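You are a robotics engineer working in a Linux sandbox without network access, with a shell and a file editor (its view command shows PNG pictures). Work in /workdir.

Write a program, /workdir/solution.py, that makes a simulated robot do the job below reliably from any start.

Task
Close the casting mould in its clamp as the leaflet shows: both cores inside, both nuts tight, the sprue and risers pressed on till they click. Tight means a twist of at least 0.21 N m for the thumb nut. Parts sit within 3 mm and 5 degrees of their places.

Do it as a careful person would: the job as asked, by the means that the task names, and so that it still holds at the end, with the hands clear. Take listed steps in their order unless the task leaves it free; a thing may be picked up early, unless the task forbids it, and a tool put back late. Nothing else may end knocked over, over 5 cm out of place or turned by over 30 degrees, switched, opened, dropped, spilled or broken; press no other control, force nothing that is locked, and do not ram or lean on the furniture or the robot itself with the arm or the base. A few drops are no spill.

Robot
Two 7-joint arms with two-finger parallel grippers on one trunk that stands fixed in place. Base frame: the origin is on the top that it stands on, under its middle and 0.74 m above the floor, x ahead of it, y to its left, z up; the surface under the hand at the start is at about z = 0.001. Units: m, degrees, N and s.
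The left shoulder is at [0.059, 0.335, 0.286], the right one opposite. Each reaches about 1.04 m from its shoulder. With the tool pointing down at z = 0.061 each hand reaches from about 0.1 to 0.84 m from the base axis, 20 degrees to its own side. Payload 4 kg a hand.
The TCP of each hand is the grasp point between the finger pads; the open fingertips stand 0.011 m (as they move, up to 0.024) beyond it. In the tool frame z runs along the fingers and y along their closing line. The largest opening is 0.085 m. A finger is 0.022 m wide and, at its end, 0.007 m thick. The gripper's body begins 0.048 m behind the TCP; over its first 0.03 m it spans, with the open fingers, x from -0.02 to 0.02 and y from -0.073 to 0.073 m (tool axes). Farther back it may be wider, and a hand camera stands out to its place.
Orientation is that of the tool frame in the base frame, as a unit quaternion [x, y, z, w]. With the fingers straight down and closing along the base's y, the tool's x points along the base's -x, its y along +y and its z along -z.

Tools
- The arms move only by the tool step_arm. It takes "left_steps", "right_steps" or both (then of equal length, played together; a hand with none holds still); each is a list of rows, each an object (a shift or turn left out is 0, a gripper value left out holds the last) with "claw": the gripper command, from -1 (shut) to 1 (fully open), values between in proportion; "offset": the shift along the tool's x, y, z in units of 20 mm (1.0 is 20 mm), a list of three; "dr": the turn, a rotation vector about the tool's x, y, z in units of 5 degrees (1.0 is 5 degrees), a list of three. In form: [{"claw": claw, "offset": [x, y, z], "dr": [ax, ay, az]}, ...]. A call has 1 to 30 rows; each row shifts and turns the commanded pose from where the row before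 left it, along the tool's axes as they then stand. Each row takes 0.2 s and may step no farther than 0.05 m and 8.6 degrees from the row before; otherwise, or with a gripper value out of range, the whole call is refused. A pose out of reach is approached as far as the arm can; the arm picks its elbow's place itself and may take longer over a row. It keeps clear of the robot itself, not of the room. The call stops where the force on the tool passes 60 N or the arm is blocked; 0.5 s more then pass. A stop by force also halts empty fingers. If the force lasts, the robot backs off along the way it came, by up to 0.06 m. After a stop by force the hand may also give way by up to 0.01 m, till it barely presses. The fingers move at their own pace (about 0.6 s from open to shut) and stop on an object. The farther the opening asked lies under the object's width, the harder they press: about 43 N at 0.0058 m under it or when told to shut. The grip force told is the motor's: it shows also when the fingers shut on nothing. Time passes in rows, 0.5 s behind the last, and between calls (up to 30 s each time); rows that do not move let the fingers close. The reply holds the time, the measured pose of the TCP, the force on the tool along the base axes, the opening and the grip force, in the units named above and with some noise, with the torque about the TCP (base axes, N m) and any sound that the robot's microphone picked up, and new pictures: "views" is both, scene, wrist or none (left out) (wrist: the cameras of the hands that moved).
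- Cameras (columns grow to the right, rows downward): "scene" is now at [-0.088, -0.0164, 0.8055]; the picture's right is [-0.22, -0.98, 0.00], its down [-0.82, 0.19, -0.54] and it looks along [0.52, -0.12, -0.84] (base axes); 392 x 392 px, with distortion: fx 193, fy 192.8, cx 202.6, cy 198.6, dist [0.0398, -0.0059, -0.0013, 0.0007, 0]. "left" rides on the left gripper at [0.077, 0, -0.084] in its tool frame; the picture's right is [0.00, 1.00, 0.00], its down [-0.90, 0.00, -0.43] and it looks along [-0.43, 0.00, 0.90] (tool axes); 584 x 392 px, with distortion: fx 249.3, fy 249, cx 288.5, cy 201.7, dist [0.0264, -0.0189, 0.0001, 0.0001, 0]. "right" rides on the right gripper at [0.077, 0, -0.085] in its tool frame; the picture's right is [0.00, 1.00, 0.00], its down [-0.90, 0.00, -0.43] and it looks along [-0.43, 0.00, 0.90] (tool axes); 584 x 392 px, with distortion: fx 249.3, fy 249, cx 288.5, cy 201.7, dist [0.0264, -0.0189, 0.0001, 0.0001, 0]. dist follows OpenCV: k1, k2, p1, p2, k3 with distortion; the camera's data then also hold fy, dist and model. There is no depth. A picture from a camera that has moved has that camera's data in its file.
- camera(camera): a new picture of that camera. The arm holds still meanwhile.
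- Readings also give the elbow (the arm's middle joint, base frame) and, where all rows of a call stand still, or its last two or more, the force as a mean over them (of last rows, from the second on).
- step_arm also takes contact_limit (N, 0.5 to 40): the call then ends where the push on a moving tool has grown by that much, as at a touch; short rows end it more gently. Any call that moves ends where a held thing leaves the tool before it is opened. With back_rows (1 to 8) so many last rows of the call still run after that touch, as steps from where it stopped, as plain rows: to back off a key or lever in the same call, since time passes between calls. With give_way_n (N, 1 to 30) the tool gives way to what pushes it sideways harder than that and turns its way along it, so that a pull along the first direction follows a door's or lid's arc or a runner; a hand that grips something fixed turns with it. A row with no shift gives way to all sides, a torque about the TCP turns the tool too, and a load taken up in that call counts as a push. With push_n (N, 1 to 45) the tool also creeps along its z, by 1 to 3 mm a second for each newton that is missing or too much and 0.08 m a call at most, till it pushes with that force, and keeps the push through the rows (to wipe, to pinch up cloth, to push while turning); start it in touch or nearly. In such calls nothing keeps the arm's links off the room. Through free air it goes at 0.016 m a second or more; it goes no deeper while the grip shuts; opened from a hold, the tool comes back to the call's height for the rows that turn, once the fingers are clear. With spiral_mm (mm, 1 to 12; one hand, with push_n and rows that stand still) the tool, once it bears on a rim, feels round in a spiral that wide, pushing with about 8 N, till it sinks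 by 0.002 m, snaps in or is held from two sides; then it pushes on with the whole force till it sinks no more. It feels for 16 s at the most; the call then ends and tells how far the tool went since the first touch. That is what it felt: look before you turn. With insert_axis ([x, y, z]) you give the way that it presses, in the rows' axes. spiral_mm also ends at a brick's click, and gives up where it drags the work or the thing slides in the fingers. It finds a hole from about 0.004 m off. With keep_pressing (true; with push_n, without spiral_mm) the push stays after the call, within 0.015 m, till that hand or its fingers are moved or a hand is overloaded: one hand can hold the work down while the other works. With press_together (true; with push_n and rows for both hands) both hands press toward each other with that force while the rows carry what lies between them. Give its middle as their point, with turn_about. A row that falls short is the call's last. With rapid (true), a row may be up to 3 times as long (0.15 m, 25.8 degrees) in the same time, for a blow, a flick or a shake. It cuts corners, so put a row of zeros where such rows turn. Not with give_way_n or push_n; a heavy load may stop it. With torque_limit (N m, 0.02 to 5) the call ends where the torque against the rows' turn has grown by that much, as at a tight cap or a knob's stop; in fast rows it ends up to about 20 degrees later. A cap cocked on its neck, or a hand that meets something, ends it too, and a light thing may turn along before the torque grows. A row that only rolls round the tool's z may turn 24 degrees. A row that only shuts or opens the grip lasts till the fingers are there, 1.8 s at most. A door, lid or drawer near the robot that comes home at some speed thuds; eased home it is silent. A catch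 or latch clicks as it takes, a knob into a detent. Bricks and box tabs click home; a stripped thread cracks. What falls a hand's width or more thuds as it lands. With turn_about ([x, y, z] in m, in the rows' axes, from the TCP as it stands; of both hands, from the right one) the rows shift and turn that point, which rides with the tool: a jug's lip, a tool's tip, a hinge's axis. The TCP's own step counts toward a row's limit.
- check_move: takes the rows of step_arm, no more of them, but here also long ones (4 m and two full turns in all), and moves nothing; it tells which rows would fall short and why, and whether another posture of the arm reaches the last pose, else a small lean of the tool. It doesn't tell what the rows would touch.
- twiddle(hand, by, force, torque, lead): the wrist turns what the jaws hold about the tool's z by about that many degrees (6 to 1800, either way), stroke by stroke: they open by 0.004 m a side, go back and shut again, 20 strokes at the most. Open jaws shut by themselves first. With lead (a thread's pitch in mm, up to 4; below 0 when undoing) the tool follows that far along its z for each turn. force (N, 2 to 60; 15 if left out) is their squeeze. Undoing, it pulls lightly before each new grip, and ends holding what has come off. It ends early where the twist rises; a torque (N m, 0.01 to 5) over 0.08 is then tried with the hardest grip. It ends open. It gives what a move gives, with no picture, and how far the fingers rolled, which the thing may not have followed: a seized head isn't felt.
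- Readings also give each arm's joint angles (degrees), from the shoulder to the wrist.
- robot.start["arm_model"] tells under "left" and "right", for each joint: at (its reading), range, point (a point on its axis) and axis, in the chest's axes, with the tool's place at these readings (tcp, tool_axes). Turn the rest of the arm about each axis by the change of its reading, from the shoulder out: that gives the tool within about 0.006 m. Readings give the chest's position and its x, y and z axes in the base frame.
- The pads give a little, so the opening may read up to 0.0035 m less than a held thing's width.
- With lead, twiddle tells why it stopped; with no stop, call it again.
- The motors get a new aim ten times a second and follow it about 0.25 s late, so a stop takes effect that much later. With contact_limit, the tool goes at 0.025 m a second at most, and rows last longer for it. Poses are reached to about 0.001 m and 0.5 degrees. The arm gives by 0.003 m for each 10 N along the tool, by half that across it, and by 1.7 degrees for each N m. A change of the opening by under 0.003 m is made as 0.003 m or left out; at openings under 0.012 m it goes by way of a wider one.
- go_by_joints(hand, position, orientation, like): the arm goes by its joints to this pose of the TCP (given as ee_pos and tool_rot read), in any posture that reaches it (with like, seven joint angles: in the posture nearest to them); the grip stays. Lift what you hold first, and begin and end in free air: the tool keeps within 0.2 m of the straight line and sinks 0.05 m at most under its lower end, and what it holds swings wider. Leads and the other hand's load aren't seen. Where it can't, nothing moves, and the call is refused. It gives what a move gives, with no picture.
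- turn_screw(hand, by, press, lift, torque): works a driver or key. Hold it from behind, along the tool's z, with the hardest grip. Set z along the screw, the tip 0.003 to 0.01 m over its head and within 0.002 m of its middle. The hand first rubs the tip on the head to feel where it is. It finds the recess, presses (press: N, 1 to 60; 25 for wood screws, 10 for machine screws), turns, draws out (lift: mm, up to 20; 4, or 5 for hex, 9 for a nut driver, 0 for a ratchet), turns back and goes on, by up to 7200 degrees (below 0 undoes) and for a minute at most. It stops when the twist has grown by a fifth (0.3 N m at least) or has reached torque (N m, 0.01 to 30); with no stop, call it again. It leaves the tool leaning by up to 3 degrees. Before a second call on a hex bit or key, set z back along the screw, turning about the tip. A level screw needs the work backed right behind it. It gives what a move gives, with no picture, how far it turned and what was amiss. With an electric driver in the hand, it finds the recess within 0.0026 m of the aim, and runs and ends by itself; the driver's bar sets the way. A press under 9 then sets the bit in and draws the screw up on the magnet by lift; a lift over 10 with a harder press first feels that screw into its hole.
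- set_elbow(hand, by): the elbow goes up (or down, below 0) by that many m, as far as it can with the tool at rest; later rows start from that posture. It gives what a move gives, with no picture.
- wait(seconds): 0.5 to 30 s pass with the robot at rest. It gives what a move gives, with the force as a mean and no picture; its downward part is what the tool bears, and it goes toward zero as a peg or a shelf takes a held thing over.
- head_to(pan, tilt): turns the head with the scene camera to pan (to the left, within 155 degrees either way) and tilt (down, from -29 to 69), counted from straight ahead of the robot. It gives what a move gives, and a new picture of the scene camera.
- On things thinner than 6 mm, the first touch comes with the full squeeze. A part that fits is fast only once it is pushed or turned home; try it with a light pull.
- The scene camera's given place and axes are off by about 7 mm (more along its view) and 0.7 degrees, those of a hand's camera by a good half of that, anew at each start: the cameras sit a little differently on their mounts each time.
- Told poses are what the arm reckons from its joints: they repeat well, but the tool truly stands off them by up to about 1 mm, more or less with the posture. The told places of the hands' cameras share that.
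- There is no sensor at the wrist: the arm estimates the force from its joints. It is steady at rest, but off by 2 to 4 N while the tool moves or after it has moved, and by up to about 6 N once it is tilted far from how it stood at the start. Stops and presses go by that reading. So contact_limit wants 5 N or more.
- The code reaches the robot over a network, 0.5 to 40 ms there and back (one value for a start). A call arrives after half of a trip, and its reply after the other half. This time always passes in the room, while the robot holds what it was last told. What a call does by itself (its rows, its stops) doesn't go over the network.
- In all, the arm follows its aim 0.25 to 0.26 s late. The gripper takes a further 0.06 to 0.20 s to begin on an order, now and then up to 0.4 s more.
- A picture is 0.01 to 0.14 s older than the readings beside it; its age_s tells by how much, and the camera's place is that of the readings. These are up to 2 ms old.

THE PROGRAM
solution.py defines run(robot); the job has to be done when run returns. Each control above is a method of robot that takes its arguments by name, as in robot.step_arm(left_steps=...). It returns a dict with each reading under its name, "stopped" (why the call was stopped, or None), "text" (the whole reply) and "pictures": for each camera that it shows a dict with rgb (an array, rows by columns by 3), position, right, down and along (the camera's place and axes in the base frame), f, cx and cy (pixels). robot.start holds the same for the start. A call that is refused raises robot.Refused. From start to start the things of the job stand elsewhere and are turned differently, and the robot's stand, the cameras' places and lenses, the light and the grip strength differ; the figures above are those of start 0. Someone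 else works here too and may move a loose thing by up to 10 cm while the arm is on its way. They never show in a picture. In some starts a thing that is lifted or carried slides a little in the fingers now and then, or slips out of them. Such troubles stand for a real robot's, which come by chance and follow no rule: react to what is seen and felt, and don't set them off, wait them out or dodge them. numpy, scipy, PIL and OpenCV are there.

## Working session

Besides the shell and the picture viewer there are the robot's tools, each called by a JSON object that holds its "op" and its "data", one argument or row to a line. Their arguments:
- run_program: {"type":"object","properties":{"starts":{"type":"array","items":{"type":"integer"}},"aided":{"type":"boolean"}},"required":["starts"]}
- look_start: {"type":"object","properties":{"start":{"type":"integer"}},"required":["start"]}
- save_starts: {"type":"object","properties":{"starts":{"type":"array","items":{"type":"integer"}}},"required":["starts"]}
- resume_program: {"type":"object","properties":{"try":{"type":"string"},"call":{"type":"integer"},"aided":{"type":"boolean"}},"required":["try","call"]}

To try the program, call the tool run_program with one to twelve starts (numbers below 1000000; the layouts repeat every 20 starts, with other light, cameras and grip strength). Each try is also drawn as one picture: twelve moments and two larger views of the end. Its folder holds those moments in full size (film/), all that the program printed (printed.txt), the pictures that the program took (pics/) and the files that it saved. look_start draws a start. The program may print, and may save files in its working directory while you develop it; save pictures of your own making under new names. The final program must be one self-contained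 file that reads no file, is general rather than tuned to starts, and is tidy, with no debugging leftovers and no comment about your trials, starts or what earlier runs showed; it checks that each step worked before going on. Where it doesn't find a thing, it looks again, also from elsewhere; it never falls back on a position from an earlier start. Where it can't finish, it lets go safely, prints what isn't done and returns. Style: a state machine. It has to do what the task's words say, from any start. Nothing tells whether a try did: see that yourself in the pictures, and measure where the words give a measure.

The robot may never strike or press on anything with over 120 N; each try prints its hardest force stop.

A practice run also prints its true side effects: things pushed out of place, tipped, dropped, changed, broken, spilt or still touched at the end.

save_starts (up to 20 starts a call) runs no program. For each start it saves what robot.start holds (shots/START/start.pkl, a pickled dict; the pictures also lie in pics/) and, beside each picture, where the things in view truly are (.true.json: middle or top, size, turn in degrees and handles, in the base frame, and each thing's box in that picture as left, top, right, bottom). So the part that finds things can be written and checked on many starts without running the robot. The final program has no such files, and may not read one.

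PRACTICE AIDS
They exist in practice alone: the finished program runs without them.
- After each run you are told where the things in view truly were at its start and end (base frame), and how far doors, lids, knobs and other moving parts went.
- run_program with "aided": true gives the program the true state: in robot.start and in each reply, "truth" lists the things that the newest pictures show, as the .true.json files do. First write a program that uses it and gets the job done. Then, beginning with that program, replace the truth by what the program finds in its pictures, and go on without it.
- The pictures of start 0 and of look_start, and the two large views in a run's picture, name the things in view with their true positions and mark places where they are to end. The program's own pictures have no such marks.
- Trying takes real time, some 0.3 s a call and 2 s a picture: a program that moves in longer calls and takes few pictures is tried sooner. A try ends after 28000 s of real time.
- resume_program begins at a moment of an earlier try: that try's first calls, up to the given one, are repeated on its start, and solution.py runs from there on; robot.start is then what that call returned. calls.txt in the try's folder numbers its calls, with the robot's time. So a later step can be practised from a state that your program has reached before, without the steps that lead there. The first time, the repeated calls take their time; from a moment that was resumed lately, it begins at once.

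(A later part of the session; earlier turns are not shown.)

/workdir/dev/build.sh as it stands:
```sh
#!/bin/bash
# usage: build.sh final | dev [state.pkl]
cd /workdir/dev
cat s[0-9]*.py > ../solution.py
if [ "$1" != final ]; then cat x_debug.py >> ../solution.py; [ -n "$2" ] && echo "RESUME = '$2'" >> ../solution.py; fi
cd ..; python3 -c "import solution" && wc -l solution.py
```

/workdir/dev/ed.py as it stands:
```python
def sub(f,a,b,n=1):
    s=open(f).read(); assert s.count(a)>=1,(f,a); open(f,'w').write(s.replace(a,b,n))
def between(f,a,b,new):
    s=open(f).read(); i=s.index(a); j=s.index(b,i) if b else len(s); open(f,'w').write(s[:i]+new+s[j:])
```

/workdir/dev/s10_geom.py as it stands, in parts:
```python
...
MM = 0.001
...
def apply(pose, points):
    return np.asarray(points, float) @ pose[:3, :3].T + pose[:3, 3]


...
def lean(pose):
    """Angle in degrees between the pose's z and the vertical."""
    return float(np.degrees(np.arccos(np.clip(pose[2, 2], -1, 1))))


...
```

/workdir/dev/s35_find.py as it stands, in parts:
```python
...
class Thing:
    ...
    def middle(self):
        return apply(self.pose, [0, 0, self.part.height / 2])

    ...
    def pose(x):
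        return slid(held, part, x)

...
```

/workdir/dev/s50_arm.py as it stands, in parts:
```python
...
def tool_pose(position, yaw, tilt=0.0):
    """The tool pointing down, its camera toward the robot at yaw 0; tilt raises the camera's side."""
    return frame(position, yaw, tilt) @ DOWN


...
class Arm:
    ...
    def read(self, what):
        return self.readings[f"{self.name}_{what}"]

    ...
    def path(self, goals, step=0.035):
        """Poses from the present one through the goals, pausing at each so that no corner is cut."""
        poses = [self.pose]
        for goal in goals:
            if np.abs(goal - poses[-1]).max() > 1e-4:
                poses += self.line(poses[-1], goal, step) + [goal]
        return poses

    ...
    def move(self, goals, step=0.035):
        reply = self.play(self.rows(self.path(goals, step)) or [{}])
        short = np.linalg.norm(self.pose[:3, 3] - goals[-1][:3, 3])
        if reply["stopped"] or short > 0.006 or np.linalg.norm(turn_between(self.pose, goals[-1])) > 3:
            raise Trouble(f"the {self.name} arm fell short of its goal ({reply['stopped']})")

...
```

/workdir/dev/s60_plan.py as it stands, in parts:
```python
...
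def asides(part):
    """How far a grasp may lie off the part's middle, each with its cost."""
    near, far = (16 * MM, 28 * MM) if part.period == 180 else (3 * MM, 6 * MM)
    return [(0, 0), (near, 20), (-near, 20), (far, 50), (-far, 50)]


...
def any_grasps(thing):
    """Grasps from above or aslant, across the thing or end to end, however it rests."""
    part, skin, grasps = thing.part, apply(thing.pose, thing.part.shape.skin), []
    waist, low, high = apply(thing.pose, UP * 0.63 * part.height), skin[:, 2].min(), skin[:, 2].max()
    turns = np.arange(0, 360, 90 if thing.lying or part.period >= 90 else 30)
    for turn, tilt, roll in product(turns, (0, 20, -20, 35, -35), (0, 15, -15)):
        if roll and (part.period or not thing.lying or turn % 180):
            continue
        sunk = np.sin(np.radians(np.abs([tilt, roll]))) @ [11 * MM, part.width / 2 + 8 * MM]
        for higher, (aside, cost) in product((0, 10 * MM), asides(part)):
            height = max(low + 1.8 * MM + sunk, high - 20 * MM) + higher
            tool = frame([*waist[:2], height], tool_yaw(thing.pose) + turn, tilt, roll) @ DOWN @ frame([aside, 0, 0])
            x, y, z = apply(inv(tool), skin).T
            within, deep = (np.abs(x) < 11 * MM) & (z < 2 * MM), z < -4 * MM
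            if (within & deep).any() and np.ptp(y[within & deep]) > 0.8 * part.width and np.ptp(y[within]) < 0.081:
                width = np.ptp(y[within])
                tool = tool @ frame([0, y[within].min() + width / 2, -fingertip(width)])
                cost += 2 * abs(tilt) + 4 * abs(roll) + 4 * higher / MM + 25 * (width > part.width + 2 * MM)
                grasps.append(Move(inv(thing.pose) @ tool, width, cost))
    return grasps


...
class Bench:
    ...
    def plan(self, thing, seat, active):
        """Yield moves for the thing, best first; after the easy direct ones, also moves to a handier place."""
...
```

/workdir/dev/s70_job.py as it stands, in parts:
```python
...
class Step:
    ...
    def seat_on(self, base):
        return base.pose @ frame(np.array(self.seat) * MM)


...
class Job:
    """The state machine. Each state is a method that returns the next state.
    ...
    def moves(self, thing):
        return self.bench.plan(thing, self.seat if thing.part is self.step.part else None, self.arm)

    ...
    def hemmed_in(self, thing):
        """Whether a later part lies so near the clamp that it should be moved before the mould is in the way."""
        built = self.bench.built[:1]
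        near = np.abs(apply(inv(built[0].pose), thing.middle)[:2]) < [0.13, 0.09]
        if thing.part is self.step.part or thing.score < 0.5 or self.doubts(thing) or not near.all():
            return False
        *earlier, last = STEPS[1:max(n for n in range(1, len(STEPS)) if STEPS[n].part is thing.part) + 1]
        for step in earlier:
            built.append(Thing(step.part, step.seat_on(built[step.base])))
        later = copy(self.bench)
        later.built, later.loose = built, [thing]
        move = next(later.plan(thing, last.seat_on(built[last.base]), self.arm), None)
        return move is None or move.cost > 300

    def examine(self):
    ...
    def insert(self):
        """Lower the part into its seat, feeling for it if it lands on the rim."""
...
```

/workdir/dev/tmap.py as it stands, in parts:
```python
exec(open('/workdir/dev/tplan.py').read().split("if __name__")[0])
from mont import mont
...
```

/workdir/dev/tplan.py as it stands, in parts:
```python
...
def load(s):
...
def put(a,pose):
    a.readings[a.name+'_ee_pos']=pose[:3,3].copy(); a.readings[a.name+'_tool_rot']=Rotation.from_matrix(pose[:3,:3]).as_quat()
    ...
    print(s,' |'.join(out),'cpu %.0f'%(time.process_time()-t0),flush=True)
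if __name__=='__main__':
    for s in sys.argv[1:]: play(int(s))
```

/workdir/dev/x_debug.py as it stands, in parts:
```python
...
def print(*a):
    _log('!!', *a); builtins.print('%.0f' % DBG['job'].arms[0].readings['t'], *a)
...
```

```bash
cd /workdir; cat > dev/them.py <<'EOF'
exec(open('/workdir/dev/tplan.py').read().split("if __name__")[0])
for s in sys.argv[1:]:
    b=load(int(s)); j=Job.__new__(Job); j.bench=b; j.arms=b.arms; j.arm=b.arms[1]; j.doubted=[]
    put(j.arm,tool_pose(apply(b.centre,[-0.02,0,0.32]),180)); out=[]
    for t in b.loose:
        t.score=1
        if j.hemmed_in(t):
            m=next(j.moves(t),None); out.append((t.part.name,(t.middle[:2]*1e3).round(), m and (m.arm.name,round(m.cost),round(m.width*1e3),round(180-lean(t.pose@m.grasp)))))
    print(s,out)
EOF
python3 dev/them.py 0 1 2 3 4 5 6 7 8 9 10 11 12 13 14 15 16 17 18 19
```

```text
0 []
1 []
2 []
3 [('riser', array([306.,  88.]), None)]
4 []
5 []
6 []
7 []
8 [('riser', array([439., -75.]), None)]
9 []
10 []
11 []
12 []
13 []
14 []
15 []
16 []
17 []
18 []
19 []
```

```bash
cd /workdir; cat dev/tmap.py; python3 dev/tmap.py 3 8
```

```text
exec(open('/workdir/dev/tplan.py').read().split("if __name__")[0])
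from mont import mont
ims=[]
for s in map(int,sys.argv[1:]):
    b=load(s); b.update()
    m=b.wary.maps[0][150:750,380:1100][::-1,::-1]
    im=cv2.applyColorMap(np.clip(m*2500,0,255).astype(np.uint8),cv2.COLORMAP_TURBO); cv2.putText(im,str(s),(5,590),0,1,(255,255,255),2)
    ims.append(cv2.resize(im,None,fx=.8,fy=.8))
mont(ims,'/workdir/a.png',2,rot=False)
```

View /workdir/a.png

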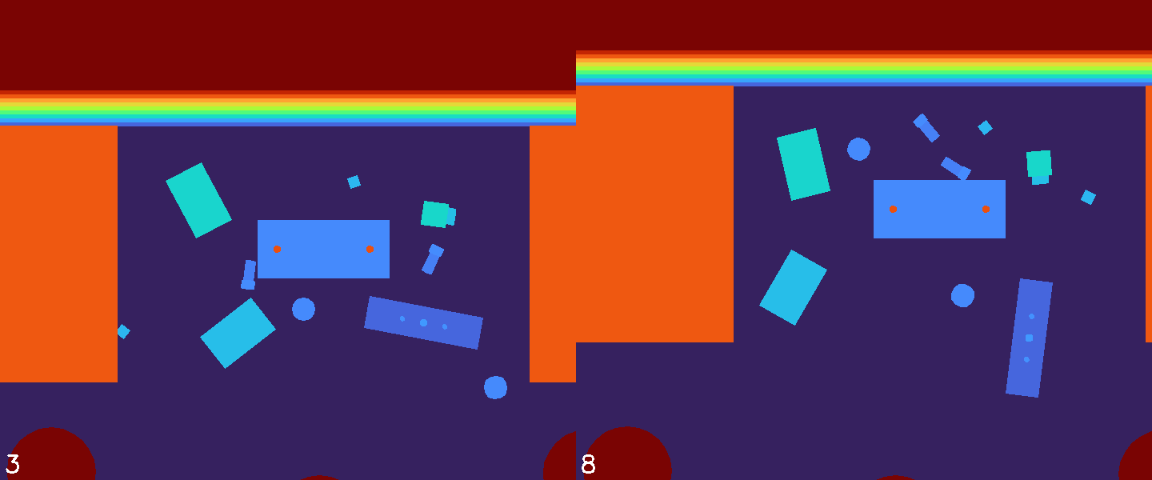

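```bash
cd /workdir; cat > /tmp/e3.py <<'EOF'
import sys; sys.path.insert(0,'/workdir/dev')
from ed import *
f='/workdir/dev/s60_plan.py'
sub(f,'''        if roll and (part.period or not thing.lying or turn % 180):
            continue
''','''        lengthwise = thing.lying and turn % 180 == 0
        if roll and (part.period or not lengthwise):
            continue
''')
sub(f,'product((0, 10 * MM), asides(part)):','product((0, 10 * MM), asides(part) + [(10 * MM, 80), (-10 * MM, 80)] * lengthwise):') if False else None
sub(f,'''        for higher, (aside, cost) in product((0, 10 * MM), asides(part)):''','''        ends = [(10 * MM, 80), (-10 * MM, 80)] if lengthwise else []
        for higher, (aside, cost) in product((0, 10 * MM), asides(part) + ends):''')
f='/workdir/dev/s70_job.py'
sub(f,'''        move = next(later.plan(thing, last.seat_on(built[last.base]), self.arm), None)
        return move is None or move.cost > 300
''','''        then = next((move.cost for move in later.plan(thing, last.seat_on(built[last.base]), self.arm)), np.inf)
        return then > 280 and any(move.cost < then - 40 for move in self.moves(thing))
''')
EOF
python3 /tmp/e3.py; python3 dev/them.py 3 8 16 18; python3 dev/tplan.py 3 8 16 18; dev/build.sh dev
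```

```text
3 []
8 [('riser', array([439., -75.]), ('right', 514, 13, 15))]
16 []
18 []
3 lo rS:35 |co rS:81 |co rS:25 |up rS:14 |cl rS:24 |th lS:40 |th lS:9 |sp lR29/0:161 lU:47 lS:18 |ri lR35/0:201 lU:48 lS:37 |ri lR35/20:377 rU:53 rS:42 cpu 6
8 lo rS:35 |co rS:12 |co rS:25 |up rS:15 |cl lS:45 |th lS:4 |th lS:16 |sp rR29/0:163 lU:45 lS:6 |ri rR13/0:135 rU:36 rS:30 |ri NONE(439,-75) cpu 5
16 lo rS:32 |co rS:19 |co rS:55 |up rS:60 |cl lS:52 |th lS:26 |th lS:23 |sp lR29/0:157 lU:45 lS:22 |ri lR13/0:203 lU:50 rS:57 |ri rR13/15:277 rU:62 rS:36 cpu 6
18 lo rS:72 |co rS:38 |co rS:59 |up lS:23 |cl lS:33 |th rS:26 |th rS:5 |sp rR29/0:166 lU:34 lS:12 |ri lR13/0:195 lU:39 lS:28 |ri lR13/15:303 lU:46 lS:27 cpu 6
1716 solution.py
```

{"op": "run_program", "data": {
  "starts": [0,1,3,8,16,18],
  "aided": true
}}

```text
start 0: the program ran to its end; ended at 873 s after 566 calls; force stops 0; side effects: none; picture: runs/017_start0/film.png
truly, at the start (base frame, m): lower mould half middle [0.232, 0.109, 0.014], turned -102.0 degrees; window core middle [0.329, 0.09, 0.014], turned -66.0 degrees; window core middle [0.284, -0.008, 0.014], turned -108.0 degrees; upper mould half middle [0.375, 0.165, 0.016], turned 159.0 degrees; clamp bar middle [0.216, -0.109, 0.011], turned 13.0 degrees; thumb nut middle [0.235, -0.205, 0.01], turned 119.0 degrees; vent riser middle [0.224, 0.021, 0.009], turned -132.0 degrees; thumb nut middle [0.433, -0.127, 0.01], turned -89.0 degrees; vent riser middle [0.419, -0.052, 0.009], turned 176.0 degrees; pouring sprue middle [0.383, -0.233, 0.017], turned -103.0 degrees; mould leaflet middle [0.592, -0.005, 0.133], turned -90.0 degrees; model coal wagon middle [0.368, 0.325, 0.016], turned -94.0 degrees; model railway signal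 middle [0.443, 0.349, 0.028], turned -90.0 degrees; loft floor middle [0.393, -0.346, 0.019], turned -87.0 degrees; sluice gate middle [0.298, -0.326, 0.022], turned -94.0 degrees; short stone wall middle [0.228, -0.301, 0.026], turned 0.0 degrees
truly, at the end (base frame, m): lower mould half middle [0.338, -0.005, 0.024], turned -90.0 degrees; upper mould half middle [0.338, -0.005, 0.046], turned -90.0 degrees; clamp bar middle [0.338, -0.004, 0.069], turned 90.0 degrees; thumb nut middle [0.338, -0.063, 0.078], turned 50.0 degrees; vent riser middle [0.339, -0.031, 0.087], turned -112.0 degrees; thumb nut middle [0.338, 0.053, 0.078], turned -148.0 degrees; vent riser middle [0.338, 0.023, 0.087], turned -112.0 degrees; pouring sprue middle [0.338, -0.004, 0.09], turned -50.0 degrees; model poplar tree middle [0.333, -0.461, 0.039], turned -85.0 degrees; stone window wall middle [0.248, -0.441, 0.026], turned -92.0 degrees; scenic mill base middle [0.323, -0.631, 0.027], turned -90.0 degrees; scenic river base middle [0.343, 0.635, 0.01], turned -90.0 degrees; model steam engine middle [0.368, 0.425, 0.022], turned -85.0 degrees; millstone middle [0.203, -0.561, 0.008], turned -90.0 degrees; stone door wall middle [0.198, -0.441, 0.026], turned -88.0 degrees; viaduct deck middle [0.213, 0.635, 0.013], turned -90.0 degrees
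643 slide sprue [-1.2 -0.   1. ] v064
731 slide riser [-1.4 -0.   1.7] v078
818 slide riser [-1.3 -0.   1.6] v092
873 The mould is closed.

start 1: the program ran to its end; ended at 1362 s after 751 calls; force stops 0; side effects: none; picture: runs/017_start1/film.png
truly, at the start (base frame, m): lower mould half middle [0.184, 0.303, 0.014], turned 150.0 degrees; window core middle [0.211, -0.089, 0.014], turned -98.0 degrees; upper mould half middle [0.35, 0.23, 0.016], turned -102.0 degrees; clamp bar middle [0.111, -0.091, 0.011], turned 91.0 degrees; thumb nut middle [0.176, 0.168, 0.01], turned -152.0 degrees; vent riser middle [0.373, 0.095, 0.009], turned 42.0 degrees; thumb nut middle [0.161, 0.038, 0.01], turned -46.0 degrees; vent riser middle [0.373, -0.043, 0.009], turned 37.0 degrees; pouring sprue middle [0.308, -0.085, 0.017], turned 162.0 degrees; mould leaflet middle [0.548, 0.108, 0.133], turned -89.0 degrees; loft floor middle [0.343, -0.246, 0.019], turned -87.0 degrees; sluice gate middle [0.248, -0.226, 0.022], turned -94.0 degrees; model coal wagon middle [0.318, 0.425, 0.016], turned -94.0 degrees; model railway signal middle [0.393, 0.449, 0.028], turned -90.0 degrees; short stone wall middle [0.178, -0.201, 0.026], turned 0.0 degrees; short stone wall middle [0.178, -0.251, 0.026], turned 0.0 degrees
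truly, at the end (base frame, m): lower mould half middle [0.288, 0.095, 0.024], turned -90.0 degrees; upper mould half middle [0.287, 0.095, 0.046], turned -90.0 degrees; clamp bar middle [0.287, 0.095, 0.069], turned 90.0 degrees; thumb nut middle [0.288, 0.037, 0.078], turned 114.0 degrees; vent riser middle [0.287, 0.068, 0.087], turned -23.0 degrees; thumb nut middle [0.288, 0.153, 0.078], turned -84.0 degrees; vent riser middle [0.287, 0.122, 0.087], turned -22.0 degrees; pouring sprue middle [0.287, 0.095, 0.09], turned 7.0 degrees; model steam engine middle [0.318, 0.525, 0.022], turned -85.0 degrees; scenic mill base middle [0.273, -0.531, 0.027], turned -90.0 degrees; model lamp post middle [0.393, 0.535, 0.027], turned -90.0 degrees; watermill leaflet middle [0.542, -0.531, 0.133], turned -90.0 degrees; long brick parapet middle [0.25, 0.47, 0.011], turned -90.0 degrees; model coal wagon middle [0.318, 0.425, 0.016], turned -94.0 degrees; model railway signal middle [0.393, 0.449, 0.028], turned -90.0 degrees; long brick parapet middle [0.208, 0.47, 0.011], turned -89.0 degrees
137 slide core [-0.  0.  2.] v020
172 examine: no core where one was expected
202 examine: no core where one was expected
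256 examine: no core where one was expected
321 examine: no core where one was expected
371 examine: no core where one was expected
427 examine: no core where one was expected
524 slide core [ 1.6  0.  -0.9] v053
534 examine: no core where one was expected
1362 The mould is closed.

start 3: the program ran to its end; ended at 937 s after 601 calls; force stops 0; side effects: none; picture: runs/017_start3/film.png
truly, at the start (base frame, m): lower mould half middle [0.233, 0.102, 0.014], turned 128.0 degrees; window core middle [0.235, 0.246, 0.012], turned -36.0 degrees; window core middle [0.422, -0.043, 0.014], turned -68.0 degrees; upper mould half middle [0.399, 0.151, 0.016], turned 28.0 degrees; clamp bar middle [0.246, -0.13, 0.011], turned -101.0 degrees; thumb nut middle [0.165, -0.22, 0.01], turned 99.0 degrees; vent riser middle [0.325, -0.141, 0.009], turned -24.0 degrees; thumb nut middle [0.263, 0.02, 0.01], turned -71.0 degrees; vent riser middle [0.306, 0.088, 0.009], turned 173.0 degrees; pouring sprue middle [0.381, -0.149, 0.017], turned -98.0 degrees; mould leaflet middle [0.592, -0.005, 0.133], turned -90.0 degrees; loft floor middle [0.393, -0.346, 0.019], turned -87.0 degrees; sluice gate middle [0.298, -0.326, 0.022], turned -94.0 degrees; model coal wagon middle [0.368, 0.325, 0.016], turned -94.0 degrees; model railway signal middle [0.443, 0.349, 0.028], turned -90.0 degrees; short stone wall middle [0.228, -0.301, 0.026], turned 0.0 degrees
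truly, at the end (base frame, m): lower mould half middle [0.338, -0.005, 0.024], turned 90.0 degrees; upper mould half middle [0.337, -0.005, 0.046], turned 90.0 degrees; clamp bar middle [0.337, -0.005, 0.069], turned -90.0 degrees; thumb nut middle [0.338, -0.063, 0.078], turned 96.0 degrees; vent riser middle [0.337, 0.022, 0.087], turned -113.0 degrees; thumb nut middle [0.338, 0.053, 0.078], turned -159.0 degrees; vent riser middle [0.337, -0.032, 0.087], turned -21.0 degrees; pouring sprue middle [0.337, -0.005, 0.09], turned -58.0 degrees; model poplar tree middle [0.333, -0.461, 0.039], turned -85.0 degrees; stone window wall middle [0.248, -0.441, 0.026], turned -92.0 degrees; scenic mill base middle [0.323, -0.631, 0.027], turned -90.0 degrees; scenic river base middle [0.343, 0.635, 0.01], turned -90.0 degrees; model steam engine middle [0.368, 0.425, 0.022], turned -85.0 degrees; millstone middle [0.203, -0.561, 0.008], turned -90.0 degrees; stone door wall middle [0.198, -0.441, 0.026], turned -88.0 degrees; viaduct deck middle [0.213, 0.635, 0.013], turned -90.0 degrees
701 slide sprue [ 1.   0.  -2.9] v072
768 slide riser [-0.  -0.   1.7] v082
937 The mould is closed.

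start 8: the program ran to its end; ended at 1193 s after 809 calls; force stops 0; side effects: none; picture: runs/017_start8/film.png
truly, at the start (base frame, m): lower mould half middle [0.29, 0.128, 0.014], turned -30.0 degrees; window core middle [0.403, -0.241, 0.014], turned 66.0 degrees; window core middle [0.49, -0.112, 0.014], turned -54.0 degrees; upper mould half middle [0.444, 0.115, 0.016], turned 13.0 degrees; clamp bar middle [0.227, -0.167, 0.011], turned -7.0 degrees; thumb nut middle [0.463, 0.046, 0.01], turned -157.0 degrees; vent riser middle [0.489, -0.039, 0.009], turned 40.0 degrees; thumb nut middle [0.28, -0.084, 0.01], turned -174.0 degrees; vent riser middle [0.439, -0.075, 0.009], turned -122.0 degrees; pouring sprue middle [0.44, -0.18, 0.017], turned -176.0 degrees; loft floor middle [0.443, -0.396, 0.019], turned -87.0 degrees; sluice gate middle [0.348, -0.376, 0.022], turned -94.0 degrees; short stone wall middle [0.278, -0.351, 0.026], turned 0.0 degrees; short stone wall middle [0.278, -0.401, 0.026], turned 0.0 degrees; model poplar tree middle [0.383, -0.511, 0.039], turned -85.0 degrees; mould leaflet middle [0.647, -0.011, 0.133], turned -89.0 degrees
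truly, at the end (base frame, m): lower mould half middle [0.388, -0.055, 0.024], turned -90.0 degrees; upper mould half middle [0.388, -0.055, 0.046], turned 89.0 degrees; clamp bar middle [0.387, -0.056, 0.069], turned -90.0 degrees; thumb nut middle [0.388, -0.113, 0.078], turned 130.0 degrees; vent riser middle [0.387, -0.029, 0.087], turned 99.0 degrees; thumb nut middle [0.388, 0.003, 0.078], turned 106.0 degrees; vent riser middle [0.439, -0.075, 0.009], turned -122.0 degrees; pouring sprue middle [0.387, -0.056, 0.09], turned -50.0 degrees; model poplar tree middle [0.383, -0.511, 0.039], turned -85.0 degrees; stone window wall middle [0.298, -0.491, 0.026], turned -92.0 degrees; stone door wall middle [0.248, -0.491, 0.026], turned -88.0 degrees; viaduct deck middle [0.263, 0.585, 0.013], turned -90.0 degrees; millstone middle [0.253, -0.611, 0.008], turned -90.0 degrees; scenic river base middle [0.393, 0.585, 0.01], turned -90.0 degrees; short stone wall middle [0.278, -0.401, 0.026], turned 0.0 degrees; scenic mill base middle [0.373, -0.681, 0.027], turned -90.0 degrees
160 examine: no core where one was expected
747 choose: no way to take the riser
846 choose: no way to take the riser
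858 choose: no way to take the riser
880 choose: no way to take the riser
914 examine: no riser where one was expected
937 examine: no riser where one was expected
958 choose: no way to take the riser
996 choose: no way to take the riser
1027 choose: no way to take the riser
1066 approach: the riser is no longer where it was
1109 approach: the riser is no longer where it was
1143 approach: the riser is no longer where it was
1181 choose: no way to take the riser
1193 Not done: riser not fitted

start 16: the program ran to its end; ended at 946 s after 613 calls; force stops 0; side effects: none; picture: runs/017_start16/film.png
truly, at the start (base frame, m): lower mould half middle [0.391, 0.119, 0.014], turned -102.0 degrees; window core middle [0.315, -0.098, 0.014], turned 162.0 degrees; window core middle [0.348, 0.238, 0.014], turned -100.0 degrees; upper mould half middle [0.191, 0.19, 0.016], turned 154.0 degrees; clamp bar middle [0.121, -0.124, 0.011], turned -138.0 degrees; thumb nut middle [0.4, -0.03, 0.01], turned 86.0 degrees; vent riser middle [0.164, 0.031, 0.009], turned 179.0 degrees; thumb nut middle [0.297, 0.188, 0.01], turned 123.0 degrees; vent riser middle [0.355, 0.027, 0.009], turned 106.0 degrees; pouring sprue middle [0.228, -0.009, 0.017], turned -11.0 degrees; model railway signal middle [0.393, 0.399, 0.028], turned -90.0 degrees; mould leaflet middle [0.547, 0.089, 0.133], turned -89.0 degrees; model coal wagon middle [0.318, 0.375, 0.016], turned -94.0 degrees; model lamp post middle [0.393, 0.485, 0.027], turned -90.0 degrees; model steam engine middle [0.318, 0.475, 0.022], turned -85.0 degrees; long brick parapet middle [0.25, 0.42, 0.011], turned -90.0 degrees
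truly, at the end (base frame, m): lower mould half middle [0.288, 0.045, 0.024], turned -90.0 degrees; upper mould half middle [0.287, 0.046, 0.046], turned 90.0 degrees; clamp bar middle [0.288, 0.045, 0.069], turned -90.0 degrees; thumb nut middle [0.288, 0.103, 0.078], turned -29.0 degrees; vent riser middle [0.288, 0.018, 0.087], turned 52.0 degrees; thumb nut middle [0.288, -0.013, 0.078], turned 27.0 degrees; vent riser middle [0.288, 0.072, 0.087], turned -54.0 degrees; pouring sprue middle [0.288, 0.045, 0.09], turned 31.0 degrees; model steam engine middle [0.318, 0.475, 0.022], turned -85.0 degrees; scenic mill base middle [0.273, -0.581, 0.027], turned -90.0 degrees; model poplar tree middle [0.283, -0.411, 0.039], turned -85.0 degrees; watermill leaflet middle [0.542, -0.581, 0.133], turned -90.0 degrees; model lamp post middle [0.393, 0.485, 0.027], turned -90.0 degrees; scenic river base middle [0.293, 0.685, 0.01], turned -90.0 degrees; long brick parapet middle [0.25, 0.42, 0.011], turned -90.0 degrees; viaduct leaflet middle [0.542, 0.685, 0.133], turned -90.0 degrees
147 examine: no core where one was expected
717 slide sprue [-1.3 -0.   0.8] v072
847 approach: the riser is no longer where it was
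892 slide riser [-0.8  0.   1.5] v099
946 The mould is closed.

start 18: the program ran to its end; ended at 1530 s after 1091 calls; force stops 0; side effects: none; picture: runs/017_start18/film.png
truly, at the start (base frame, m): lower mould half middle [0.417, 0.163, 0.014], turned 180.0 degrees; window core middle [0.51, 0.029, 0.014], turned -63.0 degrees; window core middle [0.51, -0.086, 0.014], turned 132.0 degrees; upper mould half middle [0.479, 0.251, 0.016], turned 157.0 degrees; clamp bar middle [0.217, -0.079, 0.011], turned -23.0 degrees; thumb nut middle [0.234, 0.15, 0.01], turned -121.0 degrees; vent riser middle [0.278, 0.081, 0.009], turned -13.0 degrees; thumb nut middle [0.462, 0.026, 0.01], turned 42.0 degrees; vent riser middle [0.516, 0.172, 0.009], turned -125.0 degrees; pouring sprue middle [0.354, -0.157, 0.017], turned 60.0 degrees; model coal wagon middle [0.418, 0.375, 0.016], turned -94.0 degrees; mould leaflet middle [0.642, 0.045, 0.133], turned -90.0 degrees; model railway signal middle [0.493, 0.399, 0.028], turned -90.0 degrees; sluice gate middle [0.348, -0.276, 0.022], turned -94.0 degrees; loft floor middle [0.443, -0.296, 0.019], turned -87.0 degrees; short stone wall middle [0.278, -0.251, 0.026], turned 0.0 degrees
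truly, at the end (base frame, m): lower mould half middle [0.388, 0.045, 0.024], turned -90.0 degrees; upper mould half middle [0.388, 0.045, 0.046], turned 90.0 degrees; clamp bar middle [0.389, 0.046, 0.069], turned -90.0 degrees; thumb nut middle [0.388, -0.013, 0.078], turned 115.0 degrees; vent riser middle [0.389, 0.019, 0.088], turned 10.0 degrees; thumb nut middle [0.388, 0.103, 0.078], turned -29.0 degrees; vent riser middle [0.388, 0.073, 0.087], turned 64.0 degrees; pouring sprue middle [0.389, 0.046, 0.09], turned -9.0 degrees; scenic mill base middle [0.373, -0.581, 0.027], turned -90.0 degrees; millstone middle [0.253, -0.511, 0.008], turned -90.0 degrees; model poplar tree middle [0.383, -0.411, 0.039], turned -85.0 degrees; model steam engine middle [0.418, 0.475, 0.022], turned -85.0 degrees; stone window wall middle [0.298, -0.391, 0.026], turned -92.0 degrees; long brick parapet middle [0.308, 0.42, 0.011], turned -89.0 degrees; stone door wall middle [0.248, -0.391, 0.026], turned -88.0 degrees; viaduct deck middle [0.263, 0.685, 0.013], turned -90.0 degrees
117 examine: no core where one was expected
766 slide riser [-1.1 -0.   1.4] v076
855 slide riser [-1.   0.   1.3] v090
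906 check: the right arm fell short of its goal (None)
920 examine: no riser where one was expected
936 examine: no riser where one was expected
975 slide riser [-0.1  0.   3.4] v108
1019 check: the right arm fell short of its goal (None)
1048 slide riser [-0. -0.  5.] v120
1097 check: the right arm fell short of its goal (None)
1122 slide riser [ 0.1 -0.   5.4] v131
1170 check: the right arm fell short of its goal (None)
1257 check: the right arm fell short of its goal (None)
1285 slide riser [-0.  -0.   3.9] v154
1330 check: the right arm fell short of its goal (None)
1398 check: the right arm fell short of its goal (None)
1435 heard pop carry
1438 slide riser [ 0.1 -0.   5.6] v177
1484 check: the right arm fell short of its goal (None)
1497 choose: no way to take the riser
1518 choose: no way to take the riser
1530 Not done: riser not fitted
```

```bash
cd /workdir; awk '$1>845 && $1<1110' runs/017_start18/log.txt | sed -E 's/ T \[[^]]*\]//' | cut -c1-250 | head -120
```

```text
 845.9     held [11.41 -0.14 38.49] change [-0.55 -0.14  0.  ] [ 0.   -0.   -0.01] v089 TRUE-est [-0.58 -0.5  -0.84] tilt 94
 845.9 carry r riser
 855.0 set_down r riser
 855.0     slide [10.36 -0.13 39.77] change [-1.05  0.01  1.28] [-0.   -2.94  0.  ] v090 TRUE-est [-0.72  0.04 -0.14] tilt 1
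 855.0 !! slide riser [-1.   0.   1.3] v090
 858.3       {'contact_limit': 7} [274.2 -87.5 37.3] y-180.0 l133.7 F [-1.2, 1.8, -1.5] op 0.0116 47.2  
 859.2 examine r riser
 864.9     target riser 0.86 [254.1 -87.1 2.2] y-0.2 l0.1 cpu 1.1 v091 TRUE-est [-1.03  0.08 -0.17] tilt 0
 864.9 choose r riser
 864.9     plan r cost 27 op 27 tw 173>223 tilt 0 seat cpu 0.8
 864.9 approach r riser
 869.2     fit1 riser 0.87/0.87 [253.8 -87.1 2.1] y-0.3 l0.1 moved [-0.23  0.   -0.08] v092 TRUE-est [-0.8   0.08 -0.09] tilt 0
 869.2     fit2 riser 0.85/0.85 [254.0 -87.0 2.2] y-0.4 l0.1 moved [0.19 0.02 0.16] v092 TRUE-est [-1.    0.05 -0.24] tilt 0
 869.2     fit2 riser 0.85/0.85 [254.0 -87.0 2.3] y-0.5 l0.2 moved [0.19 0.03 0.21] v092 TRUE-est [-0.99  0.04 -0.3 ] tilt 0
 870.6 grasp r riser
 872.3       {'contact_limit': 9} [253.5 -87.1 45.9] y-135.3 l179.7 F [-0.4, 0.4, 0.3] op 0.0264 0.1  
 873.5     held [-0.    0.22 43.67] change [-0.28  0.22  0.01] [-0.01 -0.02  0.  ] v093 TRUE-est [-0.73  0.18 -0.24] tilt 1
 873.5 carry r riser
 878.2 align r riser
 878.2     slide [-0.    0.22 43.87] change [ 0.  -0.   0.2] [ 0. -0. -0.] v094 TRUE-est [-1.    0.55 -0.43] tilt 1
 878.2     fit1 clamp 0.00/0.00 [389.3 44.9 60.0] y89.6 l0.0 moved [ 0.05 -0.01 -0.02] v094 TRUE-est [-1.25  0.13  4.02] tilt 0
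 884.0 insert r riser
 886.2       {'contact_limit': 6} [389.2 17.8 114.7] y-90.2 l179.7 F [-1.0, 1.9, 1.4] op 0.0116 46.6  stopped in row 8 (right hand): the force on the tool changed by as much as was asked
 886.2     over seat 0.83
 886.2 release r riser
 888.5 press r riser
 893.4       {'contact_limit': 6} [389.5 15.2 129.1] y-90.2 l179.7 F [0.6, 0.9, 0.6] op 0.0 37.3  stopped in row 7 (right hand): the force on the tool changed by as much as was asked
 894.5       {'push_n': 15} [390.6 15.9 127.7] y-90.2 l179.9 F [-1.9, -1.4, 14.8] op 0.0 37.0  
 895.6       {'push_n': 25} [391.2 16.7 126.8] y-90.2 l179.8 F [-2.6, -1.6, 24.0] op 0.0 37.0  
 896.8       {'push_n': 35} [391.4 16.8 126.3] y-90.2 l179.5 F [-4.2, -4.4, 35.6] op 0.0 37.2  
 897.9       {'push_n': 45} [391.5 16.8 125.9] y-90.2 l179.5 F [-6.1, -6.8, 45.4] op 0.0 37.2  
 902.9 check r riser
 906.4 !! check: the right arm fell short of its goal (None)
 906.4 recover r riser
 908.6 survey r riser
 914.9     loose riser 0.71 (390 77) l0, riser 0.41 (390 19) l0 cpu 0.8 v097
 914.9 examine r riser
 920.1 !! examine: no riser where one was expected
 920.1 recover r riser
 922.4 survey r riser
 929.9     loose riser 0.48 (390 77) l0, riser 0.41 (390 18) l0 cpu 0.8 v100
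 929.9 examine r riser
 935.6 !! examine: no riser where one was expected
 935.6 recover r riser
 944.4 survey r riser
 958.2     loose riser 0.54 (391 14) l0, riser 0.30 (390 78) l0 cpu 1.1 v104
 958.2 examine r riser
 963.2     target riser 0.91 [389.1 18.8 76.5] y-0.6 l0.1 cpu 1.0 v105 TRUE-est [-1.05 -0.83 -5.51] tilt 0
 963.2 choose r riser
 963.2     plan r cost 132 op 27 tw 222>217 tilt 0 [303.1 -12.9 2.0] y0.0 l0.0 cpu 0.7
 963.2 approach r riser
 967.1     fit1 riser 0.41/0.61 [389.2 18.1 76.5] y-0.5 l0.1 moved [ 0.11 -0.75 -0.03] v106 TRUE-est [-1.16 -0.08 -5.48] tilt 0
 967.1     fit2 riser 0.50/0.79 [389.1 18.6 75.8] y-0.0 l0.1 moved [-0.06  0.57 -0.69] v106 TRUE-est [-1.1  -0.65 -4.79] tilt 0
 967.1     fit2 riser 0.57/0.78 [389.2 17.9 74.1] y-0.0 l1.0 moved [-0.07  0.15 -2.39] v106 TRUE-est [-1.09 -0.23 -3.1 ] tilt 0
 967.1 grasp r riser
 969.1       {'contact_limit': 9} [388.7 18.6 114.8] y-90.5 l180.0 F [0.4, 1.7, -0.4] op 0.0264 0.1  
 970.2     held [ 0.12 -0.06 39.11] change [ 0.18 -0.07  0.  ] [-0. -0.  0.] v107 TRUE-est [-0.73 -0.83 -4.79] tilt 0
 970.2 carry r riser
 974.6 set_down r riser
 974.6     slide [ 0.03 -0.04 42.54] change [-0.09  0.02  3.43] [-0.   -0.09 -0.  ] v108 TRUE-est [-0.67 -0.77 -0.76] tilt 0
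 974.6 !! slide riser [-0.1  0.   3.4] v108
 976.5       {'contact_limit': 7} [303.4 -13.0 45.8] y-90.2 l179.7 F [-0.5, 0.5, 4.2] op 0.0116 47.0  
 977.8 examine r riser
 981.5     target riser 0.85 [303.6 -14.0 2.3] y-0.4 l0.1 cpu 0.9 v109 TRUE-est [-1.55  0.06 -0.3 ] tilt 0
 981.5 choose r riser
 981.5     plan r cost 20 op 27 tw 217>223 tilt 0 seat cpu 0.7
 981.5 approach r riser
 985.3     fit1 riser 0.92/0.92 [303.0 -13.6 2.2] y-0.5 l0.0 moved [-0.51  0.46 -0.07] v110 TRUE-est [-1.04 -0.4  -0.23] tilt 0
 985.3     fit2 riser 0.84/0.85 [303.2 -13.9 1.8] y-0.6 l0.0 moved [ 0.19 -0.35 -0.48] v110 TRUE-est [-1.22 -0.05  0.24] tilt 0
 985.3     fit2 riser 0.82/0.83 [303.2 -14.0 1.6] y-0.6 l0.3 moved [ 0.18 -0.43 -0.68] v110 TRUE-est [-1.21  0.03  0.44] tilt 0
 985.3 grasp r riser
 987.3       {'contact_limit': 9} [304.0 -13.9 44.3] y-90.3 l179.6 F [0.3, 1.1, 0.5] op 0.0264 0.0  
 988.5     held [-0.31 -0.2  42.45] change [-0.09 -0.2   0.01] [ 0.01 -0.01  0.  ] v111 TRUE-est [-0.76  0.04  0.25] tilt 1
 988.5 carry r riser
 992.6 align r riser
 992.6     slide [-0.31 -0.2  42.5 ] change [0.   0.   0.05] [ 0.  0. -0.] v112 TRUE-est [-1.14  0.35 -0.1 ] tilt 1
 992.6     fit1 clamp 0.00/0.00 [389.3 44.6 60.0] y89.9 l0.0 moved [ 0.08 -0.27 -0.03] v112 TRUE-est [-1.28  0.39  4.03] tilt 0
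 997.0 insert r riser
 999.0       {'contact_limit': 6} [389.9 18.2 113.2] y-90.2 l179.8 F [-0.2, 0.9, 1.0] op 0.0116 46.8  stopped in row 8 (right hand): the force on the tool changed by as much as was asked
 999.0     over seat 0.70
 999.0 release r riser
1001.3 press r riser
1005.7       {'contact_limit': 6} [389.6 15.3 129.2] y-90.2 l179.8 F [-0.7, 0.8, 0.8] op 0.0 36.6  stopped in row 7 (right hand): the force on the tool changed by as much as was asked
1006.8       {'push_n': 15} [390.3 16.0 127.9] y-90.2 l179.7 F [-2.1, -1.4, 13.6] op 0.0 36.9  
1008.0       {'push_n': 25} [391.6 17.4 126.7] y-90.2 l179.4 F [-3.0, -2.0, 24.9] op 0.0 36.8  
1009.1       {'push_n': 35} [391.8 17.5 126.3] y-90.2 l179.3 F [-5.0, -5.2, 34.7] op 0.0 36.8  
1010.2       {'push_n': 45} [392.1 17.4 125.9] y-90.2 l179.3 F [-7.2, -7.7, 44.4] op 0.0 37.0  
1015.5 check r riser
1019.2 !! check: the right arm fell short of its goal (None)
1019.2 recover r riser
1021.4 survey r riser
1031.8     loose riser 0.58 (391 14) l0, riser 0.29 (390 78) l0 cpu 1.3 v116
1031.8 examine r riser
1037.0     target riser 0.88 [390.1 19.1 76.5] y-0.4 l0.1 cpu 1.1 v117 TRUE-est [-1.05 -0.13 -5.49] tilt 0
1037.0 choose r riser
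1037.0     plan r cost 132 op 27 tw 223>217 tilt 0 [303.1 -12.9 2.0] y0.0 l0.0 cpu 0.7
1037.0 approach r riser
1040.7     fit1 riser 0.38/0.57 [389.8 18.5 76.5] y-0.3 l0.1 moved [-0.25 -0.58 -0.02] v118 TRUE-est [-0.8   0.45 -5.47] tilt 0
1040.7     fit2 riser 0.49/0.74 [390.1 19.0 75.9] y-0.2 l0.1 moved [ 0.25  0.46 -0.54] v118 TRUE-est [-1.05 -0.01 -4.92] tilt 0
1040.7     fit2 riser 0.49/0.75 [390.1 18.7 75.1] y-0.2 l0.6 moved [ 0.22  0.26 -1.41] v118 TRUE-est [-1.02  0.19 -4.06] tilt 0
1040.7 grasp r riser
1043.0       {'contact_limit': 9} [389.9 19.2 113.9] y-90.3 l179.7 F [0.1, 0.6, -0.4] op 0.0268 0.1  
1043.9     held [-0.84 -0.06 37.96] change [-0.67 -0.09 -0.01] [-0.  0.  0.] v119 TRUE-est [-0.8  -0.34 -4.94] tilt 0
1043.9 carry r riser
1048.2 set_down r riser
1048.2     slide [-0.87 -0.08 42.99] change [-0.03 -0.02  5.02] [ 0.01 -0.02  0.  ] v120 TRUE-est [-1.43  0.21 -0.11] tilt 1
1048.2 !! slide riser [-0. -0.  5.] v120
1051.5       {'contact_limit': 7} [303.8 -11.9 44.9] y-90.3 l179.7 F [-0.5, 0.5, 0.2] op 0.012 46.8  
1052.4 examine r riser
1055.9     target riser 0.83 [303.6 -12.8 2.3] y-0.5 l0.1 cpu 1.0 v121 TRUE-est [-1.62 -0.22 -0.33] tilt 0
1055.9 choose r riser
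1055.9     plan r cost 20 op 27 tw 217>223 tilt 0 seat cpu 0.8
1055.9 approach r riser
1059.8     fit1 riser 0.90/0.90 [303.3 -12.5 2.3] y-0.6 l0.1 moved [-0.32  0.23 -0.06] v122 TRUE-est [-1.31 -0.45 -0.27] tilt 0
1059.8     fit2 riser 0.86/0.87 [303.4 -12.8 2.0] y-0.7 l0.1 moved [ 0.14 -0.23 -0.28] v122 TRUE-est [-1.45 -0.22  0.01] tilt 0
1059.8     fit2 riser 0.86/0.87 [303.4 -12.8 1.9] y-0.7 l0.1 moved [ 0.14 -0.27 -0.37] v122 TRUE-est [-1.45 -0.18  0.1 ] tilt 0
1061.2 grasp r riser
1063.2       {'contact_limit': 9} [303.4 -12.9 44.2] y-91.0 l179.7 F [-0.4, 0.5, -0.1] op 0.0268 0.1  
1064.3     held [ 0.02 -0.14 42.31] change [-0.14 -0.14  0.  ] [ 0. -0. -0.] v123 TRUE-est [-1.37 -0.08  0.01] tilt 0
1064.3 carry r riser
```

```bash
cd /workdir; for s in 0 1 3 8 16 18; do echo == $s; awk '/ press /{f=1; print $1,$2,$3,$4; next} f&&/ check /{f=0} f' runs/017_start$s/log.txt | sed -E 's/ T \[[^]]*\]//; s/stopped in.*//; s/op 0.*[0-9] +(snap)/\1/; s/op 0.*//; s/ y-?[0-9.]+ l[0-9.]+//; s/ +/ /g; s/.contact_limit.: 6/t/; s/.push_n.: //' | cut -d' ' -f3- | awk '/^[rl] /{printf "\n"} {printf "%s ",$0}' | head -6; echo; done
```

```text
== 0

l sprue {t} [338.1 -5.7 135.4] F [1.7, 0.5, -0.1]  {15} [338.5 -6.3 134.0] F [-0.6, 3.6, 14.0]  {25} [337.7 -6.4 133.8] F [-2.0, 6.6, 27.0] snap heard: snap {} [337.6 -5.8 134.3] F [1.3, 0.5, -1.5]  
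l riser {t} [339.0 24.2 128.9] F [1.9, -0.8, 1.3]  {15} [339.6 23.6 127.5] F [0.2, 2.0, 12.6]  {25} [339.8 23.3 127.6] F [-2.3, 4.9, 26.1] snap heard: snap 
l riser {t} [337.8 -35.6 129.1] F [1.6, 1.2, 0.2]  {15} [339.2 -36.7 127.5] F [-0.1, 4.1, 13.6]  {25} [338.9 -36.4 126.0] F [-1.4, 6.2, 23.7] snap heard: snap 
== 1

l sprue [288.6 94.5 135.0] F [-1.0, 0.1, 4.3]  [288.8 94.1 133.9] F [-2.2, 2.4, 13.7]  [288.7 94.0 132.9] F [-3.0, 3.7, 24.0]  [288.4 94.1 133.1] F [-5.6, 7.2, 37.3] snap heard: snap 
l riser [288.3 124.3 128.8] F [0.5, -0.2, 2.2]  [288.7 123.6 127.7] F [-1.0, 0.6, 12.8]  [289.3 123.4 126.7] F [-2.2, 4.0, 27.7] snap heard: snap 
l riser [288.4 64.5 128.8] F [-0.1, 0.5, 2.3]  [289.2 64.1 127.4] F [-1.8, 2.9, 14.5] snap heard: snap 
== 3

l sprue {t} [338.4 -5.3 135.4] F [1.2, -0.6, 4.1]  {15} [338.9 -5.3 134.1] F [-0.8, 1.2, 15.4]  {25} [339.0 -5.0 133.4] F [-2.9, 2.4, 25.3] snap heard: snap 
l riser {t} [337.7 24.7 129.1] F [-1.0, -0.6, 3.1]  {15} [338.2 24.6 127.8] F [-2.0, 0.9, 14.7]  {25} [339.8 24.1 126.5] F [-2.0, 1.1, 23.5]  {35} [339.4 24.2 125.3] F [-4.7, 4.9, 35.8] snap heard: snap 
l riser {t} [338.8 -35.3 128.9] F [0.9, 2.2, 2.2]  {15} [339.1 -35.3 127.5] F [-1.9, 4.5, 15.8] snap heard: snap 
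== 8

l sprue {t} [388.5 -55.9 135.2] F [-2.1, 1.0, 1.6]  {15} [388.8 -56.1 134.0] F [-4.9, 3.2, 14.6]  {25} [388.9 -56.3 133.4] F [-5.7, 4.3, 24.0]  {35} [388.6 -55.8 133.9] F [-10.8, 9.2, 37.3] snap heard: snap 
r riser {t} [388.1 -25.7 128.8] F [-1.3, -0.5, 3.4]  {15} [388.1 -25.7 127.7] F [-3.9, -3.1, 14.3] snap heard: snap 
== 16

l sprue {t} [288.5 44.3 135.2] F [-0.4, 1.6, 2.8]  {15} [288.8 44.0 134.0] F [-1.6, 4.3, 14.5]  {25} [288.6 44.1 133.2] F [-1.8, 5.9, 25.4] snap heard: snap 
r riser {t} [288.7 75.0 128.9] F [1.8, -0.8, 3.7]  {15} [289.2 75.7 127.6] F [1.3, -3.1, 13.7]  {25} [288.3 74.9 127.4] F [-3.2, -7.1, 26.1] snap heard: snap 
r riser {t} [288.8 16.3 128.9] F [0.4, -0.8, 2.3]  {15} [289.8 17.2 127.7] F [-0.8, -2.6, 14.8]  {25} [290.2 17.6 126.7] F [-1.0, -2.2, 22.7]  {35} [290.0 17.2 125.3] F [-2.3, -6.9, 33.7] snap heard: snap 
== 18

l sprue {t} [389.5 43.9 135.5] F [-1.0, 2.4, 0.1]  {15} [389.8 43.5 134.3] F [-3.6, 4.4, 15.1]  {25} [390.1 43.6 133.4] F [-5.5, 5.1, 24.4]  {35} [389.6 43.6 133.6] F [-7.4, 7.4, 37.0] snap heard: snap 
r riser {t} [389.8 75.0 129.2] F [-0.2, 0.1, 1.1]  {15} [390.8 75.7 127.5] F [-2.1, -1.1, 13.6]  {25} [390.3 75.2 127.8] F [-5.5, -5.5, 25.1] snap heard: snap 
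r riser {t} [389.5 15.2 129.1] F [0.6, 0.9, 0.6]  {15} [390.6 15.9 127.7] F [-1.9, -1.4, 14.8]  {25} [391.2 16.7 126.8] F [-2.6, -1.6, 24.0]  {35} [391.4 16.8 126.3] F [-4.2, -4.4, 35.6]  {45} [391.5 16.8 125.9] F [-6.1, -6.8, 45.4]  
r riser [389.6 15.3 129.2] F [-0.7, 0.8, 0.8]  [390.3 16.0 127.9] F [-2.1, -1.4, 13.6]  [391.6 17.4 126.7] F [-3.0, -2.0, 24.9]  [391.8 17.5 126.3] F [-5.0, -5.2, 34.7]  [392.1 17.4 125.9] F [-7.2, -7.7, 44.4]  
r riser [389.7 15.3 128.8] F [-0.6, 1.3, 3.2]  [390.1 15.8 127.7] F [-2.2, 0.3, 13.8]  [391.6 17.0 126.6] F [-2.2, -3.1, 23.7]  [391.7 17.0 126.1] F [-4.1, -6.4, 35.2]  [391.9 17.2 125.7] F [-6.1, -8.8, 44.6]  
```

```bash
cd /workdir; grep -n "" runs/017_start18/calls.txt | awk -F'[ :]+' '$0~/ 89[0-9]\.| 90[0-9]\./' | cut -c1-260 | head -20; cd runs/017_start18; python3 ../../dev/show.py v094* v095* v096* v105* -c 4 -s 380 -p 60
```

```text
565:565 891.0 s step_arm
566:566 893.4 s step_arm
567:567 894.5 s step_arm
568:568 895.6 s step_arm
569:569 896.8 s step_arm
570:570 897.9 s step_arm
571:571 899.8 s step_arm
572:572 901.2 s step_arm
573:573 902.9 s step_arm
574:574 903.0 s camera
575:575 903.1 s check_move
576:576 906.4 s step_arm
577:577 907.3 s step_arm
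578:578 908.6 s step_arm
579:579 908.7 s check_move
```

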